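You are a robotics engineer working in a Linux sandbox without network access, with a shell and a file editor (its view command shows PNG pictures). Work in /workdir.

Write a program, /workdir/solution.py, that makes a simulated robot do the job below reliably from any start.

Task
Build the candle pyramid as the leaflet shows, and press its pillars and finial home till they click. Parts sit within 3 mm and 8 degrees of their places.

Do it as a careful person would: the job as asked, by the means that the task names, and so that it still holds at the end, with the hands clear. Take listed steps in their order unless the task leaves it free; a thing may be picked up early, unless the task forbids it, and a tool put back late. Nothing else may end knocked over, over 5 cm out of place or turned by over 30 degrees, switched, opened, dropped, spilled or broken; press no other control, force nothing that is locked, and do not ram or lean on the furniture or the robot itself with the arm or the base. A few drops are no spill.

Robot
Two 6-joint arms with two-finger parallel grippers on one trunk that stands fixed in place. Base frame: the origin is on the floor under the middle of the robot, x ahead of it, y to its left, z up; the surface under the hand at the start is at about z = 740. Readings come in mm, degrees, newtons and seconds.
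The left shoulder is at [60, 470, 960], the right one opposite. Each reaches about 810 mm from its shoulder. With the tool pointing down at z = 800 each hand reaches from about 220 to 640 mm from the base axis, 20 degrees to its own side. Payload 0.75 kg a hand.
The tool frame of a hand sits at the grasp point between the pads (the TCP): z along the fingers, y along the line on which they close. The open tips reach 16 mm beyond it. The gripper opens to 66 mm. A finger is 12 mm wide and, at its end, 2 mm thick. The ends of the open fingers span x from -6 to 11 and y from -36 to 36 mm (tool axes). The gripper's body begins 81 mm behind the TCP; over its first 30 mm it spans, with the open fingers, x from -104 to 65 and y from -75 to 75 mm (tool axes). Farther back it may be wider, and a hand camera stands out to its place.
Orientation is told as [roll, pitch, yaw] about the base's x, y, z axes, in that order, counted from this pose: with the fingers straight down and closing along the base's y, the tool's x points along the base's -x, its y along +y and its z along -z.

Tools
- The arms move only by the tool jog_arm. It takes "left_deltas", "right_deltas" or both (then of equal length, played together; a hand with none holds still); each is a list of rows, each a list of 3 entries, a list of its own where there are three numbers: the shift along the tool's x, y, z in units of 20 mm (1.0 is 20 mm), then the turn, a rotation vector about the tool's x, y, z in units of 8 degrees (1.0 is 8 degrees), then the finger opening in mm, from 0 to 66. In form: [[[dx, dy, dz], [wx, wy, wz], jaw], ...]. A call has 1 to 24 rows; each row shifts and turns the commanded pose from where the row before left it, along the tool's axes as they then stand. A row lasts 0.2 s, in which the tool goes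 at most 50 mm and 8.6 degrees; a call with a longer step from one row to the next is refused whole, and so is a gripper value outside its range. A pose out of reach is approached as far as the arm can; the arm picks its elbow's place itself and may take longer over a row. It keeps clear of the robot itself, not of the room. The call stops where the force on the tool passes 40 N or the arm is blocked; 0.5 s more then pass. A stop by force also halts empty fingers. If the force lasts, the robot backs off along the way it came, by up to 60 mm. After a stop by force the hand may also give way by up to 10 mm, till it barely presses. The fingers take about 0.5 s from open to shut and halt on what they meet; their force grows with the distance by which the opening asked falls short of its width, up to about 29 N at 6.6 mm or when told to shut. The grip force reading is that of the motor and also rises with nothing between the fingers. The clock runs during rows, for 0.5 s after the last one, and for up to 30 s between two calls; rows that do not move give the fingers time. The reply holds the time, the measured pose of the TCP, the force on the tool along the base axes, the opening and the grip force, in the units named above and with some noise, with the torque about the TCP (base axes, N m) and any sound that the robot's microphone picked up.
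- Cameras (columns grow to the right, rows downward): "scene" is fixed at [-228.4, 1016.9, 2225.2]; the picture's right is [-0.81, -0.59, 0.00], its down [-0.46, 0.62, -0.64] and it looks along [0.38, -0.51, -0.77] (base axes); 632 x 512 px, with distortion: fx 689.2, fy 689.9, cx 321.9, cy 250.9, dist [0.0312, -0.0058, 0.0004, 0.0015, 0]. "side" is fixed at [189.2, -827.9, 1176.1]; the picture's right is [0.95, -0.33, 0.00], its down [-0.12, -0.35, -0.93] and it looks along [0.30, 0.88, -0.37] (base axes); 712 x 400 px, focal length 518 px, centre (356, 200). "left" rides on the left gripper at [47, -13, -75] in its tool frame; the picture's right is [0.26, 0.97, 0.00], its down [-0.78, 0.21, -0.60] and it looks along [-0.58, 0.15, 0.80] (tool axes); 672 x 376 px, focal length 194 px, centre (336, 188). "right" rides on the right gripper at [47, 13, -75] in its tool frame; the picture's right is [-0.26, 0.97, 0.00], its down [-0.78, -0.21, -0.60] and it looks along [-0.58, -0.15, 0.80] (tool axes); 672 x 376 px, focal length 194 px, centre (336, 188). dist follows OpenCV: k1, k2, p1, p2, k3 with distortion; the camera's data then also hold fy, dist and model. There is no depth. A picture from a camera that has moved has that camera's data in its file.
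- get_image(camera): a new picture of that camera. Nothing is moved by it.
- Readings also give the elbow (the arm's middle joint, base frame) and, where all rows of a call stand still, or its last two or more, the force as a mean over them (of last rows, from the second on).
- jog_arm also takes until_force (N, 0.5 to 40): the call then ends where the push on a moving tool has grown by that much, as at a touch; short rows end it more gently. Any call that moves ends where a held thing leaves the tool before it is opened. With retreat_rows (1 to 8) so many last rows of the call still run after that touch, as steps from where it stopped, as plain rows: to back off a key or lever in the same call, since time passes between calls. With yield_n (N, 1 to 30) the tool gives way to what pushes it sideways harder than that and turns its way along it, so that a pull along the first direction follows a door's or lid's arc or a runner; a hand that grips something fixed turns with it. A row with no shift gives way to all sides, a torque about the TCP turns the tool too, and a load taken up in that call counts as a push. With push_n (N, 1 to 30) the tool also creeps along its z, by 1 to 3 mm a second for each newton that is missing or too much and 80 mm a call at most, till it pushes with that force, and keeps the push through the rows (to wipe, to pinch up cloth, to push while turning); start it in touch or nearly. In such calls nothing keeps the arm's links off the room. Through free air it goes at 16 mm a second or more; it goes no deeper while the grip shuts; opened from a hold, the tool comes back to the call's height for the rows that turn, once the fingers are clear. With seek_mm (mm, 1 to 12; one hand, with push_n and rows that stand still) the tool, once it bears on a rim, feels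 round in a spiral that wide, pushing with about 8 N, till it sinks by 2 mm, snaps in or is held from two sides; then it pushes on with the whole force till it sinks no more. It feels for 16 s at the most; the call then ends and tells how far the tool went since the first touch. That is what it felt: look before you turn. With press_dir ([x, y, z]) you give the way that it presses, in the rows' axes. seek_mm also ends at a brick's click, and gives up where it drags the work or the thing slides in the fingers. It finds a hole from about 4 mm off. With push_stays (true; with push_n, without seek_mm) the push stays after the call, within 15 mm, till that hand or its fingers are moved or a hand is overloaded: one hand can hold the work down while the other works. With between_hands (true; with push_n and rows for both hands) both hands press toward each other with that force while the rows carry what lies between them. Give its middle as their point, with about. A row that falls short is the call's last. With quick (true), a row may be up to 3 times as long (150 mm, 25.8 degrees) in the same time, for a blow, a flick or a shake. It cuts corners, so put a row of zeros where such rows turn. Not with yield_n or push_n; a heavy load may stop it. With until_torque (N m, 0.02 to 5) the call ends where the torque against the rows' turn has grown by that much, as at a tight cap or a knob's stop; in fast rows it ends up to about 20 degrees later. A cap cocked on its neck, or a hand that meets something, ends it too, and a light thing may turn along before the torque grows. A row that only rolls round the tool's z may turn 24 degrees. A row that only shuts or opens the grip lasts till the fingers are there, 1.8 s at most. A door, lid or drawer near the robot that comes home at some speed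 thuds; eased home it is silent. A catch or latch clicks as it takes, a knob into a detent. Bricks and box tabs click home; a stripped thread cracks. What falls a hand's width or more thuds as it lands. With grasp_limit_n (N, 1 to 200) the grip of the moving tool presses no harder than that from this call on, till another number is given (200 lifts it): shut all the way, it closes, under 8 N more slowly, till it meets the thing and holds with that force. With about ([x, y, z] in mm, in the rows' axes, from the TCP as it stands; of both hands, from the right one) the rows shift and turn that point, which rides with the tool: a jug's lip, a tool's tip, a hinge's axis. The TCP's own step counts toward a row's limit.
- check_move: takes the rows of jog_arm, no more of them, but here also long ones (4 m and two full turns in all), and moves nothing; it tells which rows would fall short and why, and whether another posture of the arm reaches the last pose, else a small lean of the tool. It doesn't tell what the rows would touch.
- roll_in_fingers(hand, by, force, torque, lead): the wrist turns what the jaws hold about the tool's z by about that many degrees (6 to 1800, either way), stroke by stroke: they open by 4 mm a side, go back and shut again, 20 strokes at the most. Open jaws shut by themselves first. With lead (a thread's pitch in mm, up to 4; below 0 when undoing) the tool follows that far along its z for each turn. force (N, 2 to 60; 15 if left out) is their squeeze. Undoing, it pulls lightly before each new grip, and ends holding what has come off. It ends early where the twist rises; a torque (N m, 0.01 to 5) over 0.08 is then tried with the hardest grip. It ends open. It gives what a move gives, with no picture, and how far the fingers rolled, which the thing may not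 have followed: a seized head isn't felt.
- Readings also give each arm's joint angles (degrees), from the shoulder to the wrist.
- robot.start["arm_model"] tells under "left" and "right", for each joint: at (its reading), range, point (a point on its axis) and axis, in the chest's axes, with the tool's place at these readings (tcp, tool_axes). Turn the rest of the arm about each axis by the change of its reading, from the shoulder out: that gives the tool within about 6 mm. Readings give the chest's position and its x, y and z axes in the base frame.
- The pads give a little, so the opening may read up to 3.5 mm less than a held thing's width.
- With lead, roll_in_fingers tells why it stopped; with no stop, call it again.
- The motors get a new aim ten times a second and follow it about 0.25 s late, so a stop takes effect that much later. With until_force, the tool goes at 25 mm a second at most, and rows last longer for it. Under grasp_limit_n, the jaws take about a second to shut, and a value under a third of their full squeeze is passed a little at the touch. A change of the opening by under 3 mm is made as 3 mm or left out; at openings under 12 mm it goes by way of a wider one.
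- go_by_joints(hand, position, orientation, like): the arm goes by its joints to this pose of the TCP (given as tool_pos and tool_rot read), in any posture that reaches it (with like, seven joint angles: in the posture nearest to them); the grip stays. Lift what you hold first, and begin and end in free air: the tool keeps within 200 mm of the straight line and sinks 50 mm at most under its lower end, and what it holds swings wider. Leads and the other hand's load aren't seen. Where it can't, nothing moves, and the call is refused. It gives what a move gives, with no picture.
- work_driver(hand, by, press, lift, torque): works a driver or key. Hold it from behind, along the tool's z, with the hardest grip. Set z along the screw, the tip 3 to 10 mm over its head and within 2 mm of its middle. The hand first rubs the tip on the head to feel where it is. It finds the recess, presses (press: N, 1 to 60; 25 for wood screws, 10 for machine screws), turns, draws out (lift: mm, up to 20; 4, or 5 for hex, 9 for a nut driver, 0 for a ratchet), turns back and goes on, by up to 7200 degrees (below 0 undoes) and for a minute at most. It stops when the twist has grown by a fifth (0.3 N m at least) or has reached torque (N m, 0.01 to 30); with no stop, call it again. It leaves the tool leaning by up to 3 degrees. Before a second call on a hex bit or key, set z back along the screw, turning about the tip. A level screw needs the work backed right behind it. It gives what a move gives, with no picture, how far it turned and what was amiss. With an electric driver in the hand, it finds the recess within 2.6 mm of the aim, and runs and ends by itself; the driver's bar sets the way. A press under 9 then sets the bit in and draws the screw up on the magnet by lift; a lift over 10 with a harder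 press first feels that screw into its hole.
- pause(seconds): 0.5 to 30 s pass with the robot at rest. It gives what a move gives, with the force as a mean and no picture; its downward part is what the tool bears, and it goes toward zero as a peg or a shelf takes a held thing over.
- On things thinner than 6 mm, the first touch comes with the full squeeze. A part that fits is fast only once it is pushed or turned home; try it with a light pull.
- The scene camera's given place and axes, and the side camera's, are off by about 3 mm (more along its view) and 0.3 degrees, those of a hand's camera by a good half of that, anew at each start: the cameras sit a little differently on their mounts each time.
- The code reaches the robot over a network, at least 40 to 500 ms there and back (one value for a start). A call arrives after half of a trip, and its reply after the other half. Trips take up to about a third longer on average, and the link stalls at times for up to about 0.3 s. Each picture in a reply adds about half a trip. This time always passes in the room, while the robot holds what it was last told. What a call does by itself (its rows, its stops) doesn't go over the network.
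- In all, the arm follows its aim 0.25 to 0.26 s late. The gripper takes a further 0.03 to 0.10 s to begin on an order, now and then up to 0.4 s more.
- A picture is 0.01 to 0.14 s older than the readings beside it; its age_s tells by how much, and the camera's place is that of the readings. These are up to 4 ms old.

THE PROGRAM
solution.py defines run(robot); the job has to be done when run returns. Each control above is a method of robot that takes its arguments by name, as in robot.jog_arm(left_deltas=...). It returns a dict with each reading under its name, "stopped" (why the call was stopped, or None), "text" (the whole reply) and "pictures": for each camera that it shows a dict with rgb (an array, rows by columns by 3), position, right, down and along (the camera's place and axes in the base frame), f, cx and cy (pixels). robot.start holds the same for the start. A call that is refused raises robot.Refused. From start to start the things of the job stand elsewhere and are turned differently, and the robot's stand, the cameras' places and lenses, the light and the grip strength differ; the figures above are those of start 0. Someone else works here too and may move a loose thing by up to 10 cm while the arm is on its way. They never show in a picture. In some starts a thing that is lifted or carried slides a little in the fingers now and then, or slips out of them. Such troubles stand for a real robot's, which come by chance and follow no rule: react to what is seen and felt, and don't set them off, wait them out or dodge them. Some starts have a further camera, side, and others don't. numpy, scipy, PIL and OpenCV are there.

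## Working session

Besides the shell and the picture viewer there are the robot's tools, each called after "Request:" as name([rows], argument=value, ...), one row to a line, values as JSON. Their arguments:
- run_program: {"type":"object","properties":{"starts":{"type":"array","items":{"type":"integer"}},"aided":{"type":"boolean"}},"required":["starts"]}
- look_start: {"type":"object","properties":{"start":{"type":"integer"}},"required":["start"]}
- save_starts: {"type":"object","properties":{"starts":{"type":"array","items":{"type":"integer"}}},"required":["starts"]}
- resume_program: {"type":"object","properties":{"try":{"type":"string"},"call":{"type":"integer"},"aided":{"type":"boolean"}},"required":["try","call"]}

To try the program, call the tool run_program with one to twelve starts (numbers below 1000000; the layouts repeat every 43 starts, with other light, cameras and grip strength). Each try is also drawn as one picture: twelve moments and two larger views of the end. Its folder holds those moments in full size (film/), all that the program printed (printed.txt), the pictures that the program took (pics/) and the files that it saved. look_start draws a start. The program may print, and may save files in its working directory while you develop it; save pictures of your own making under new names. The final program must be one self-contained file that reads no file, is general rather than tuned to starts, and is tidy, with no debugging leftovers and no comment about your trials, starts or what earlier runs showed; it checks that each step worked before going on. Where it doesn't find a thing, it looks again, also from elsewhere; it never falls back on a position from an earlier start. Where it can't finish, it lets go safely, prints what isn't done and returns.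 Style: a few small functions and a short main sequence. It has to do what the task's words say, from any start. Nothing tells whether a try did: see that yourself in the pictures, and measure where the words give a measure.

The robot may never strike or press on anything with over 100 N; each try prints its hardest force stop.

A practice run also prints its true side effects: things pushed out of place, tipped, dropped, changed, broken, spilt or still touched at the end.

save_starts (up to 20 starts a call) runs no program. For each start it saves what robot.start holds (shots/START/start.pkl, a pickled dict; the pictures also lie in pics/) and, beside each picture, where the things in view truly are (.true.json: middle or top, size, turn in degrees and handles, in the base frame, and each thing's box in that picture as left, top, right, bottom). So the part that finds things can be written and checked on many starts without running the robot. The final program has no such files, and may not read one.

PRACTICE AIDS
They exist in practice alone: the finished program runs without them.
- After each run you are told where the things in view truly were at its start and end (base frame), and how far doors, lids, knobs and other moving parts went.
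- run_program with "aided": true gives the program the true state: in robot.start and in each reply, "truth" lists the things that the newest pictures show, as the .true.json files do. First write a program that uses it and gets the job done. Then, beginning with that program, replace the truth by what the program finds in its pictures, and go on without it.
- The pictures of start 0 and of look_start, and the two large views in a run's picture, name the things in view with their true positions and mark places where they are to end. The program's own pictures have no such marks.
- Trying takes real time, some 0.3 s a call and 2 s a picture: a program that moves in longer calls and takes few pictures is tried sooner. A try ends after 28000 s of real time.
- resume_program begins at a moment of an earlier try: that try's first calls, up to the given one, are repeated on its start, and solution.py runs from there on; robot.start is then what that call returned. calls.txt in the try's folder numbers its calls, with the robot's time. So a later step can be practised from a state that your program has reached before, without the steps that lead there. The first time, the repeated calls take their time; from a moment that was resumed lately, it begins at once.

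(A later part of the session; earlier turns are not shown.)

```bash
cd /workdir; ls; ls src; wc -l src/*
```

```text
__pycache__
arm.pkl
armfit.py
ba.pkl
ba.py
coldata.pkl
colours.json
dev0.py
fric.py
gain.pkl
kin.py
lib.py
pics
rec.py
runs
shots
solution.py
src
start0
tools.py
traincol.py
v
vt.py
p1_geo.py
p2_shapes.py
p3_parts.txt
p3z_nodes.py
p4_view.py
p5_arm.py
p6_fit.py
   65 src/p1_geo.py
  114 src/p2_shapes.py
   51 src/p3_parts.txt
   98 src/p3z_nodes.py
  186 src/p4_view.py
  184 src/p5_arm.py
  232 src/p6_fit.py
  930 total
```

```bash
cd /workdir; cat src/p1_geo.py src/p2_shapes.py src/p3_parts.txt
```

```text
# ---------------------------------------------------------------- geometry

UP = np.array([0.0, 0.0, 1.0])
TABLE_Z = 740.0
BOARD_Z = 748.0


def unit(v):
    return v / np.maximum(np.linalg.norm(v, axis=-1, keepdims=True), 1e-9)


def shift(x=0.0, y=0.0, z=0.0):
    T = np.eye(4)
    T[:3, 3] = x, y, z
    return T


def turn(axis, degrees):
    """Rotation about the x, y or z axis as a 4 x 4 pose."""
    i, j = {"x": (1, 2), "y": (2, 0), "z": (0, 1)}[axis]
    T = np.eye(4)
    T[i, i] = T[j, j] = math.cos(math.radians(degrees))
    T[j, i] = math.sin(math.radians(degrees))
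    T[i, j] = -T[j, i]
    return T


def pose(position, rotation):
    T = np.eye(4)
    T[:3, :3], T[:3, 3] = rotation, position
    return T


def inverse(T):
    return pose(-T[:3, :3].T @ T[:3, 3], T[:3, :3].T)


def apply(T, points):
    return np.asarray(points, float) @ T[:3, :3].T + T[:3, 3]


def nudged(T, step):
    """T shifted by step[:3] (mm) and turned about its origin by step[3:] (degrees), in outer axes."""
    return pose(T[:3, 3] + step[:3], cv2.Rodrigues(np.radians(step[3:]))[0] @ T[:3, :3])


def step_between(A, B):
    """The step that nudges A into B."""
    spin = Rotation.from_matrix(B[:3, :3] @ A[:3, :3].T).as_rotvec(degrees=True)
    return np.r_[B[:3, 3] - A[:3, 3], spin]


def angle_between(a, b):
    return math.degrees(math.acos(np.clip(unit(a) @ unit(b), -1, 1)))


def bearing(v):
    return math.degrees(math.atan2(v[1], v[0]))


def tool_pose(x, y, z, heading, tilt):
    """A tool pose whose fingers lean from straight down toward a heading."""
    return shift(x, y, z) @ turn("z", heading) @ turn("y", 180 - tilt)


# ---------------------------------------------------------------- shapes

TABLE, BOARD, WOOD, BLADE, WHITE, RED, GREEN, BRASS, HOLE, BLACK = range(10)


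def turned(colour, *profile, at=(0, 0)):
    """A convex solid of revolution from (z, radius) pairs."""
    n = 8 * int(np.clip(round(max(r for _, r in profile) ** 0.5 * 0.8), 2, 8))
    a = np.arange(n) * 2 * np.pi / n
    grow = 2 / (1 + math.cos(np.pi / n))
    rings = [np.c_[at[0] + grow * r * np.cos(a), at[1] + grow * r * np.sin(a), 0 * a + z] for z, r in profile]
    return [(colour, np.array(rings))]


def rod(colour, z0, z1, radius, at=(0, 0)):
    return turned(colour, (z0, radius), (z1, radius), at=at)


def socket(colour, z0, z1, radius, bore, at=(0, 0)):
    return rod(colour, z0, z1, radius, at) + rod(HOLE, z1, z1 + 0.05, bore, at)


def stack(colour, *levels):
    """A convex solid from rectangles (z, x0, x1, y0, y1)."""
    rings = [[(x0, y0, z), (x1, y0, z), (x1, y1, z), (x0, y1, z)] for z, x0, x1, y0, y1 in levels]
    return [(colour, np.array(rings, float))]


def block(colour, x0, x1, y0, y1, z0, z1):
    return stack(colour, (z0, x0, x1, y0, y1), (z1, x0, x1, y0, y1))


def leaf(colour, thickness, *outline):
    """A flat convex solid that is symmetric about x, from (x, half width) pairs."""
    ring = [(x, -w) for x, w in outline] + [(x, w) for x, w in outline[::-1]]
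    return [(colour, np.array([[(x, y, z) for x, y in ring] for z in (-thickness / 2, thickness / 2)]))]


def copies(solids, poses):
    return [(colour, apply(T, rings)) for T in poses for colour, rings in solids]


def mirrored(solids):
    return [(colour, rings[:, ::-1] * [1, -1, 1]) for colour, rings in solids]


class Shape:
    """Convex solids with the face planes and edges that are needed to draw them."""

    def __init__(self, solids):
        self.solids = solids
        self.colours = np.array([colour for colour, _ in solids])
        self.planes, edges = [], []
        for _, rings in solids:
            after = np.roll(rings, -1, 1)
            side = unit(np.cross(after[:-1] - rings[:-1] + after[1:] - rings[1:], rings[1:] - rings[:-1]))
            cap = np.ones_like(rings[:1]) * unit(np.cross(rings[0], after[0]).sum(0))
            faces = np.concatenate([-cap, side, cap])
            normals = np.vstack([-cap[0, 0], cap[0, 0], *side])
            anchors = np.vstack([rings[0, 0], rings[-1, 0], *rings[:-1]])
            self.planes.append((normals, (normals * anchors).sum(1)))
            edges.append(np.stack([rings, after, faces[:-1], faces[1:]], 2).reshape(-1, 4, 3))
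            edges.append(np.stack([rings[:-1], rings[1:], side, np.roll(side, 1, 1)], 2).reshape(-1, 4, 3))
        self.edges = np.concatenate(edges)
        self.sharp = (self.edges[:, 2] * self.edges[:, 3]).sum(1) < 0.75
        low = np.array([rings.min((0, 1)) for _, rings in solids])
        high = np.array([rings.max((0, 1)) for _, rings in solids])
        self.corners = np.stack([np.where(pick, high, low) for pick in np.ndindex(2, 2, 2)], 1)
        self.middle = (low.min(0) + high.max(0)) / 2
        self.vertices = np.vstack([rings.reshape(-1, 3) for _, rings in solids])
        self.radius = np.linalg.norm(self.vertices - self.middle, axis=1).max()
        self.low, self.high = low, high

    def gaps(self, points, limit=15.0):
        """About how far each point lies outside the shape, up to a limit; below zero inside."""
        gap = np.full(len(points), float(limit))
        near = np.flatnonzero(((points > self.low.min(0) - limit) & (points < self.high.max(0) + limit)).all(1))
        for low, high, (normals, offsets) in zip(self.low, self.high, self.planes if len(near) else []):
            index = near[((points[near] > low - limit) & (points[near] < high + limit)).all(1)]
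            if len(index):
                gap[index] = np.minimum(gap[index], (points[index] @ normals.T - offsets).max(1))
        return gap

    @functools.cache
    def skin(self, spacing):
        """Points on the surface about this far apart, and their colours."""
        points, colours = [], []
        for colour, rings in self.solids:
            rings = np.concatenate([rings[:1].mean(1, keepdims=True) + 0 * rings[:1], rings,
                                    rings[-1:].mean(1, keepdims=True) + 0 * rings[:1]])
            for a, b in zip(rings, rings[1:]):
                up = np.linspace(0, 1, 2 + int(2 * np.linalg.norm(b - a, axis=1).max() / spacing))[:, None, None]
                ring = a + up * (b - a)
                side = np.roll(ring, -1, 1) - ring
                along = np.linspace(0, 1, 2 + int(2 * np.linalg.norm(side, axis=2).max() / spacing))[:-1]
                points.append((ring + along[:, None, None, None] * side).reshape(-1, 3))
                colours.append(np.full(len(points[-1]), colour))
        points, colours = np.vstack(points), np.concatenate(colours)
        index = np.unique(np.round(points / spacing) @ [1, 1e3, 1e6], return_index=True)[1]
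        index = index[self.gaps(points[index], 1) > -0.2]
        return points[index], colours[index]

    def cast(self, origin, rays, k):
        """Distance along each ray to solid k (inf for a miss) and the normal there."""
        normals, offsets = self.planes[k]
        slope = rays @ normals.T + 1e-12
        t = (offsets - normals @ origin) / slope
        entries = np.where(slope < 0, t, -np.inf)
        face = entries.argmax(1)
        enter = entries[np.arange(len(rays)), face]
        hit = (enter < np.where(slope > 0, t, np.inf).min(1)) & (enter > 0)
        return np.where(hit, enter, np.inf), normals[face]


CUPS = [(x * 50, y * 60) for x in (1, -1) for y in (1, -1)]
PILLAR_SOCKETS = [(x * 66, 0) for x in (1, -1)]
FIGURE_SOCKETS = [turn("z", 60 + 120 * k) @ shift(31) for k in range(3)]
SLOTS = [turn("z", 60 * k) @ shift(17.6~) for k in range(6)]
CANDLE_STANDS = [(0, y) for y in (93, 31, -31, -93)]
PILLAR_STANDS = [(79.8~, 92.9~), (80~, -2.3~)]
SPINDLE_STAND = (79.9~, -96.9~)
FIGURE_STANDS = [(-65~, -41.9~), (-155.1~, -41.8~), (-110.1~, -101.9~)]
VANE_STANDS = [shift(-180.3~ + 48 * k, 147.8~, 17.2~) @ turn("z", -90) for k in range(6)]
FINIAL_STAND = (-30.1~, -60.8~)
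DISC = 16.8~
PLATE = 22.1~

SOLIDS = {
    "base": rod(WOOD, 0, 6, 97) + rod(HOLE, 6~, 11.8~, 98) + turned(WOOD, (11, 97~), (DISC, 94~))
    + socket(BRASS, DISC, 29.7~, 10.7~, 4.2~)
    + copies(socket(WOOD, DISC, 29.6~, 10.7~, 4~), [shift(*at) for at in PILLAR_SOCKETS])
    + copies(rod(BRASS, DISC, DISC + 1, 15.5~) + socket(BRASS, DISC, 30.6~, 9.4~, 7.2~), [shift(*at) for at in CUPS]),
    "turntable": rod(BRASS, 0, 18, 3) + rod(WHITE, 18, PLATE, 44) + socket(WOOD, PLATE, 41.6~, 7.6~, 2.9~)
    + copies(socket(WOOD, PLATE, 30.9~, 7.7~, 3.9~), FIGURE_SOCKETS),
    "fir": rod(WOOD, 0, 9, 3.5) + rod(WOOD, 9, 18, 5.5) + turned(GREEN, (18.3~, 12~), (32, 5.9~))
    + turned(GREEN, (31.9~, 10~), (44, 3.9~)) + turned(GREEN, (44.2~, 7.5~), (57, 0.5)),
    "toadstool": rod(WOOD, 0, 9, 3.5) + rod(WHITE, 8.7~, 31, 8~)
    + turned(RED, (30.2~, 12.4~), (34, 12.5~), (40, 10.3~), (43, 7.7~), (45, 2)),
    "snowman": rod(WOOD, 0, 9, 3.5) + turned(WHITE, (9.1~, 7.3~), (13, 10.8~), (19, 11.2~), (25, 11.1~), (30, 6))
    + turned(WHITE, (29, 5.5), (32, 7.4~), (37, 8.3~), (42.5, 7.5~)) + rod(BLACK, 42, 44.1~, 8.7~) + rod(BLACK, 43, 52.1~, 5.4~),
    "candle": turned(RED, (0, 6.9), (62.8~, 6.9), (69.6~, 1.5)),
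    "pillar": rod(WOOD, 0, 14, 4) + rod(WOOD, 13, 25~, 8) + rod(RED, 17, 20.5, 8.2)
    + turned(WOOD, (24, 6.1~), (45, 7.5~), (82, 5.8~))
    + turned(WOOD, (82, 5.7), (91.6~, 7.5~), (113.9~, 8~)) + rod(RED, 106.3~, 109.8~, 8.2)
    + rod(WOOD, 113, 125.4~, 3.9~),
    "spindle": rod(BRASS, 0, 110, 2.6~) + rod(RED, 108~, 120, 7.2~) + rod(RED, 120.1~, 121.7~, 13.8~)
    + turned(BRASS, (121, 3.7), (135, 3.7), (137, 2)),
    "yoke": block(RED, -60, 60, -8~, 8~, 0.9~, 9.8~)
    + copies(socket(WOOD, 0, 10, 11.9~, 4.2~), [shift(*at) for at in PILLAR_SOCKETS]) + socket(WOOD, 0, 10, 12.1~, 3.1~),
    "hub": rod(WOOD, 0, 18.9~, 27.1~) + rod(WOOD, 19, 28, 2.8~) + copies(block(HOLE, -5.2~, 4.8~, -2.4~, 2.4~, 19, 19.8), SLOTS),
    "vane": block(WOOD, -4, 5.5~, -2.2, 2.2, -13.7~, 0) + block(WOOD, -3.8~, 25~, -2.6~, 2.5~, 0, 18.3~)
    + copies(leaf(BLADE, 1.5, (21.7~, 6.3~), (80.2~, 20.5~), (84.7~, 18.1~), (91~, 4.5~)), [shift(0, 0, 10~) @ turn("x", 39.3~)]),
    "finial": rod(HOLE, -0.05, 0, 3.4) + rod(RED, 0, 9~, 7.3~) + rod(RED, 8, 30, 5.1~) + turned(RED, (27, 5.1), (29.5~, 7.4~), (35.5~, 7.4~), (45.5~, 0.7)),
    "right board": block(BOARD, -182.5~, 111.3~, -131.1~, 127.1~, -8, 0)
    + copies(socket(BOARD, 0, 11.3~, 12.1~, 8.1~), [shift(*at) for at in CANDLE_STANDS])
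    + copies(socket(BOARD, 0, 12.9~, 8.9~, 4.5), [shift(*at) for at in PILLAR_STANDS])
    + copies(socket(BOARD, 0, 7.2~, 9.1~, 4.6~), [shift(*at) for at in FIGURE_STANDS])
    + rod(BOARD, 0, 23~, 8.1~, SPINDLE_STAND) + socket(BOARD, 0, 15~, 9.3~, 4.5, (-125.7~, 69.5~)),
    "left board": block(BOARD, -207.9~, 86.7~, -90.2~, 168.5~, -8, 0) + socket(BOARD, 0, 9.4~, 12.5~, 8.1~, FINIAL_STAND)
    + copies(block(BOARD, -8.4~, 9.6~, -6.9~, 6.6~, -16.5, -2.1~), VANE_STANDS),
    "leaflet": copies(block(WHITE, 0, 2, -210~, 210~, 0, 297~), [turn("y", 29~)]),
    "finger": stack(BLACK, (-37, -19.4~, 19.2~, 4.7~, 27~), (-10, -9.4~, 14.5~, 2~, 15.5~), (15.6~, -0.3~, 9.2~, -0.6~, 1.3~))
    + stack(BLACK, (-75, -23, 24, 8, 24), (-56, -25, 21, 6.3, 24), (-37, -19.6, 19, 5, 24))
    + copies(rod(BLACK, 4, 24.8~, 9~), [shift(19.1~, 0, -48.6~) @ turn("x", -90)]),
}
```

```bash
cd /workdir; cat src/p3z_nodes.py src/p4_view.py
```

```text
# ---------------------------------------------------------------- estimated poses

class Node:
    """A pose that is kept relative to a parent node (None: the base frame)."""

    def __init__(self, local, parent=None):
        self.local, self.parent, self.slot = local, parent, None

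    @property
    def T(self):
        return self.parent.T @ self.local if self.parent else self.local

    def lineage(self):
        return [self] + (self.parent.lineage() if self.parent else [])

    def spread(self):
        """The step in base axes that each of the node's six unknowns causes."""
        return np.kron(np.eye(2), self.T[:3, :3])

    def correct(self, step):
        self.local = self.local @ nudged(np.eye(4), step)


class Body(Node):
    """A thing with a shape."""

    def __init__(self, kind, local, parent=None):
        super().__init__(local, parent)
        self.kind, self.shape = kind, SHAPES[kind]

    @property
    def middle(self):
        return apply(self.T, self.shape.middle)


def lever(offset):
    """Turns a step about one point into the same step about a point at this offset."""
    M = np.eye(6)
    M[:3, 3:] = np.radians(np.cross(offset, np.eye(3)))
    return M


class Belief:
    """The joint uncertainty of all estimated poses: the covariance of a Kalman filter."""

    def __init__(self):
        self.nodes, self.P = [], np.zeros((0, 0))

    def reset(self, node, sigma, frame=None):
        """Forget what is known of a node's pose on its parent, but for these spreads."""
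        if node not in self.nodes:
            node.slot = slice(len(self.P), len(self.P) + 6)
            self.nodes.append(node)
            self.P = np.pad(self.P, (0, 6))
        self.P[node.slot] = self.P[:, node.slot] = 0
        self.loosen(node, sigma, frame)
        return node

    def loosen(self, node, sigma, frame=None):
        """Add uncertainty (mm and degrees) along and about the axes of a frame, by default the node's own."""
        A = np.eye(6)
        if frame is not None:
            relative = inverse(node.T) @ frame
            A = lever(-relative[:3, 3]) @ np.kron(np.eye(2), relative[:3, :3])
        self.P[node.slot, node.slot] += A * np.square(sigma) @ A.T

    def attach(self, body, parent, T, sigma, frame=None):
        body.parent, body.local = parent, inverse(parent.T) @ T if parent else T
        return self.reset(body, sigma, frame)

    def fade(self, node, kept, sigma):
        """Let a node's pose drift back toward its parent's, keeping this share of the difference."""
        node.local = nudged(np.eye(4), kept * step_between(np.eye(4), node.local))
        self.P[node.slot] *= kept
        self.P[:, node.slot] *= kept
        self.loosen(node, np.multiply(sigma, math.sqrt(1 - kept ** 2)))

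    def sensitivity(self, node, point):
        """The node's step about a point per unit of each unknown."""
        G = np.zeros((6, len(self.P)))
        for link in node.lineage():
            if link.slot:
                G[:, link.slot] = lever(point - link.T[:3, 3]) @ link.spread()
        return G

    def correct(self, step):
        for node in self.nodes:
            node.correct(step[node.slot])

    def save(self):
        return self.P.copy(), [vars(node).copy() for node in self.nodes]

    def restore(self, saved):
        self.P = saved[0].copy()
        for node, fields in zip(self.nodes, saved[1]):
            vars(node).update(fields)


# ---------------------------------------------------------------- pictures

SAMPLE_GAP = 2.5
LIT_TABLE = np.array([175, 185, 162])
SEARCH = np.arange(-8.0, 8.1, 0.5)


def colour_features(rgb):
    r, g, b = np.moveaxis(np.log(rgb + 10.0), -1, 0)
    return np.stack([(r + g + b) / 3, r - g, b - g], -1)


def colour_table():
    """For 64 levels of red, green and blue: how well each colour class explains them (0 to 1)."""
    features = colour_features(np.moveaxis(np.mgrid[2:256:4, 2:256:4, 2:256:4], 0, -1).reshape(-1, 3))
    fit = np.zeros((len(features), BLACK + 1), np.float32)
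    for colour, mean, root in COLOURS:
        z = (features - mean) @ np.array(root)
        fit[:, colour] += abs(np.linalg.det(root)) * (1 + (z * z).sum(1) / 6) ** -4.5
    return (fit / (fit.max(1, keepdims=True) + 0.01)) ** 0.7


def table_gain(pictures):
    """The colour gain that gives the lit table its usual colour."""
    rgb = np.vstack([picture["rgb"][::4, ::4].reshape(-1, 3) for picture in pictures]).astype(float)
    level, red, blue = colour_features(rgb).T
    table = rgb[(level > 4.3) & (np.abs(red + 0.09) < 0.07) & (np.abs(blue + 0.13) < 0.1)]
    low, high = np.percentile(table.sum(1), (50, 85))
    return LIT_TABLE / np.median(table[(table.sum(1) >= low) & (table.sum(1) <= high)], 0)


def camera_pose(picture):
    axes = np.array([picture[k] for k in ("right", "down", "along")]).T
    return pose(picture["position"], Rotation.from_matrix(axes).as_matrix())


class View:
    """One picture of a hand camera, and the camera's pose."""

    def __init__(self, picture, gain=1.0):
        self.rgb = picture["rgb"].astype(np.float32) * np.float32(gain)
        self.f, self.centre = picture["f"], np.array([picture["cx"], picture["cy"]]) - PIXEL_OFFSET
        self.size = np.array(self.rgb.shape[1::-1])
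        self.T = camera_pose(picture)
        level = np.minimum(cv2.GaussianBlur(self.rgb, (0, 0), 0.6), 255).astype(np.int32) // 4
        self.code = (level[..., 0] * 64 + level[..., 1]) * 64 + level[..., 2]

    def pixels(self, points):
        """Pixels of points in the camera's frame."""
        return self.centre + self.f * points[..., :2] / np.maximum(points[..., 2:], 1.0)

    def project(self, points):
        return self.pixels(apply(inverse(self.T), points))

    def rays(self, uv):
        return np.c_[(uv - self.centre) / self.f, np.ones(len(uv))] @ self.T[:3, :3].T

    def inside(self, uv, margin=2):
        return ((uv > margin) & (uv < self.size - 1 - margin)).all(-1)

    def agreement(self, uv, colour):
        """How well the pixels at uv show these colours (0 to 1)."""
        u, v = (np.clip(uv[..., k] + 0.5, 0, self.size[k] - 1).astype(int) for k in (0, 1))
        return COLOUR_FIT[self.code[v, u], colour]

    def cast(self, uv, bodies):
        """What the model shows at these pixels: depth, body index (-1: none), colour and normal."""
        rays = self.rays(uv)
        depth = np.where(rays[:, 2] < -0.01, (TABLE_Z - 0.3 - self.T[2, 3]) / np.minimum(rays[:, 2], -0.01), 1e5)
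        owner, colour, normal = np.full(len(uv), -1), np.full(len(uv), TABLE), np.tile(UP, (len(uv), 1))
        for i, body in enumerate(bodies):
            corners = apply(inverse(self.T) @ body.T, body.shape.corners)
            box = self.pixels(corners)
            low, high = box.min(1), box.max(1)
            behind = corners[..., 2].min(1) < 1
            low[behind], high[behind] = -1e9, 1e9
            near = np.flatnonzero(((uv > low.min(0)) & (uv < high.max(0))).all(1))
            if not len(near):
                continue
            origin, local = apply(inverse(body.T), self.T[:3, 3]), rays[near] @ body.T[:3, :3]
            u, v = uv[near].T
            within = (u > low[:, :1]) & (u < high[:, :1]) & (v > low[:, 1:]) & (v < high[:, 1:])
            for k in np.flatnonzero(within.any(1)):
                t, n = body.shape.cast(origin, local[within[k]], k)
                index = near[within[k]]
                closer = t < depth[index]
                index = index[closer]
                depth[index], owner[index], colour[index] = t[closer], i, body.shape.colours[k]
                normal[index] = n[closer] @ body.T[:3, :3].T
        return depth, owner, colour, normal

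    def paint(self, bodies):
        """A quick picture of the colours that the model expects."""
        canvas = np.full(self.code.shape, TABLE, np.uint8)
        solids = [(colour, apply(body.T, rings.reshape(-1, 3))) for body in bodies for colour, rings in body.shape.solids]
        for colour, points in sorted(solids, key=lambda solid: solid[1][:, 2].max()):
            points = apply(inverse(self.T), points)
            if points[:, 2].max() > 5:
                hull = cv2.convexHull(np.clip(self.pixels(points) * 4, -1e5, 1e5).astype(np.int32))
                cv2.fillConvexPoly(canvas, hull, int(colour), shift=2)
        return canvas

    def outline(self, body):
        """Evenly spaced points on a body's silhouette and creases, with their directions (camera frame)."""
        T = inverse(self.T) @ body.T
        a, b, first, second = np.moveaxis(body.shape.edges, 1, 0)
        eye = inverse(T)[:3, 3] - a
        front = np.c_[(eye * first).sum(1), (eye * second).sum(1)] > 0
        index = np.flatnonzero((front[:, 0] != front[:, 1]) | (front[:, 0] & body.shape.sharp))
        a, b = apply(T, a[index]), apply(T, b[index])
        pieces = np.ceil(np.linalg.norm(b - a, axis=1) / 10 + 1e-9).astype(int)
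        edge = np.repeat(np.arange(len(index)), pieces)
        start = (np.arange(len(edge)) - (np.cumsum(pieces) - pieces)[edge]) / pieces[edge]
        p, q = (a[edge] + (b - a)[edge] * s[:, None] for s in (start, start + 1 / pieces[edge]))
        seen = (np.minimum(p[:, 2], q[:, 2]) > 15) & (self.inside(self.pixels(p)) | self.inside(self.pixels(q)))
        ends = np.r_[0, np.cumsum(np.linalg.norm(self.pixels(q) - self.pixels(p), axis=1) * seen)]
        at = np.arange(SAMPLE_GAP / 2, ends[-1], SAMPLE_GAP)
        piece = np.searchsorted(ends, at) - 1
        edge = edge[piece]
        along = start[piece] + (at - ends[piece]) / np.diff(ends)[piece] / pieces[edge]
        return a[edge] + (b - a)[edge] * along[:, None], unit(b - a)[edge], np.c_[index[edge], along]


class Edges:
    """The edges of some bodies that the model expects to be visible in a view."""

    def __init__(self, view, bodies, wanted):
        outlines = [view.outline(bodies[i]) for i in wanted]
        self.body = np.repeat(wanted, [len(o[0]) for o in outlines])
        points, tangents, self.source = (np.concatenate(column) for column in zip(*outlines))
        self.uv, self.depth, self.points = view.pixels(points), points[:, 2], apply(view.T, points)
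        self.across = unit((view.pixels(points + 0.1 * tangents) - self.uv)[:, ::-1] * [1, -1])
        self.keep(view.inside(self.uv, 4) & (view.cast(self.uv, bodies)[0] > self.depth - 0.4))
        sides = np.concatenate([self.uv - 0.9 * self.across, self.uv + 0.9 * self.across])
        _, owner, colour, normal = (x.reshape(2, len(self.uv), *x.shape[1:]) for x in view.cast(sides, bodies))
        self.colour, self.owner, self.lit = colour.T, owner.T, normal[1, :, 2] - normal[0, :, 2]
        crease = ((normal[0] * normal[1]).sum(1) < 0.6) & (colour[0] != BLACK)
        self.keep(((colour[0] != colour[1]) | crease) & (self.owner == self.body[:, None]).any(1))
        finger = np.array([body.kind.endswith("finger") for body in bodies] + [False])
        self.keep(finger[self.body] | ~finger[self.owner].any(1))

    def keep(self, mask):
        self.__dict__ = {name: value[mask] for name, value in vars(self).items()}

    def evidence(self, view, scale=1.0):
        """For each edge and each offset across it: how much the picture looks like this edge there."""
        scale = np.reshape(scale, (-1, 1))
        across = (scale * self.across)[:, None]
        uv = (self.uv[:, None] + SEARCH[:, None] * across).astype(np.float32)
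        along = (0.8 * across[..., ::-1] * [1, -1]).astype(np.float32)
        line = sum(cv2.remap(view.rgb, uv + k * along, None, cv2.INTER_CUBIC, borderMode=cv2.BORDER_REPLICATE)
                   for k in (-1, 0, 1)) / 3
        change = line[:, 3:] + line[:, 2:-1] - line[:, 1:-2] - line[:, :-3]
        slope = np.linalg.norm(change, axis=2) / 3
        left, peak, right = slope[:, :-2], slope[:, 1:-1], slope[:, 2:]
        is_peak = (peak >= left) & (peak > right)
        offset = SEARCH[2:-3] + 0.25 + 0.25 * (left - right) / np.minimum(left - 2 * peak + right, -1e-6) * is_peak
        contrast = peak / (line[:, 2:-3].mean(2) + 50)
        strength = is_peak * contrast ** 2 / (contrast ** 2 + 0.1 ** 2)
        for side, sign in enumerate((-1, 1)):
            beside = self.uv[:, None] + (offset + 1.4 * sign)[..., None] * across
            strength *= 0.06 + view.agreement(beside, self.colour[:, side, None])
        same = self.colour[:, 0] == self.colour[:, 1]
        brighter = np.where(same, np.tanh(3 * self.lit), np.tanh(4 * np.diff(LIGHTNESS[self.colour])[:, 0]))
        agrees = brighter[:, None] * change[:, 1:-1].sum(2) / (3 ** 1.5 * peak + 1e-6)
        return offset * scale, strength * np.clip(0.8 + agrees, 0.05, 1) * np.where(same, 0.6, 1)[:, None]

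    def pull(self, view):
        """Pixels by which each edge moves across itself per mm that its point moves in the base frame."""
        tilt = -(self.across * (self.uv - view.centre)).sum(1) / view.f
        return view.f / self.depth[:, None] * np.c_[self.across, tilt] @ view.T[:3, :3].T

    def jacobian(self, view, centre):
        """Pixels per mm and degree of a step of the edges' body about this centre."""
        pull = self.pull(view)
        return np.c_[pull, np.cross(self.points - centre, pull) * np.pi / 180]


def soft_match(offset, strength, expected, sigma):
    """The likeliest miss of each edge from its expected offset, and the trust in it."""
    miss = offset - expected[:, None]
    weight = strength * np.exp(-0.5 * (miss / np.reshape(sigma, (-1, 1))) ** 2)
    total = weight.sum(1)
    return (weight * miss).sum(1) / (total + 1e-9), total / (total + 0.15)
```

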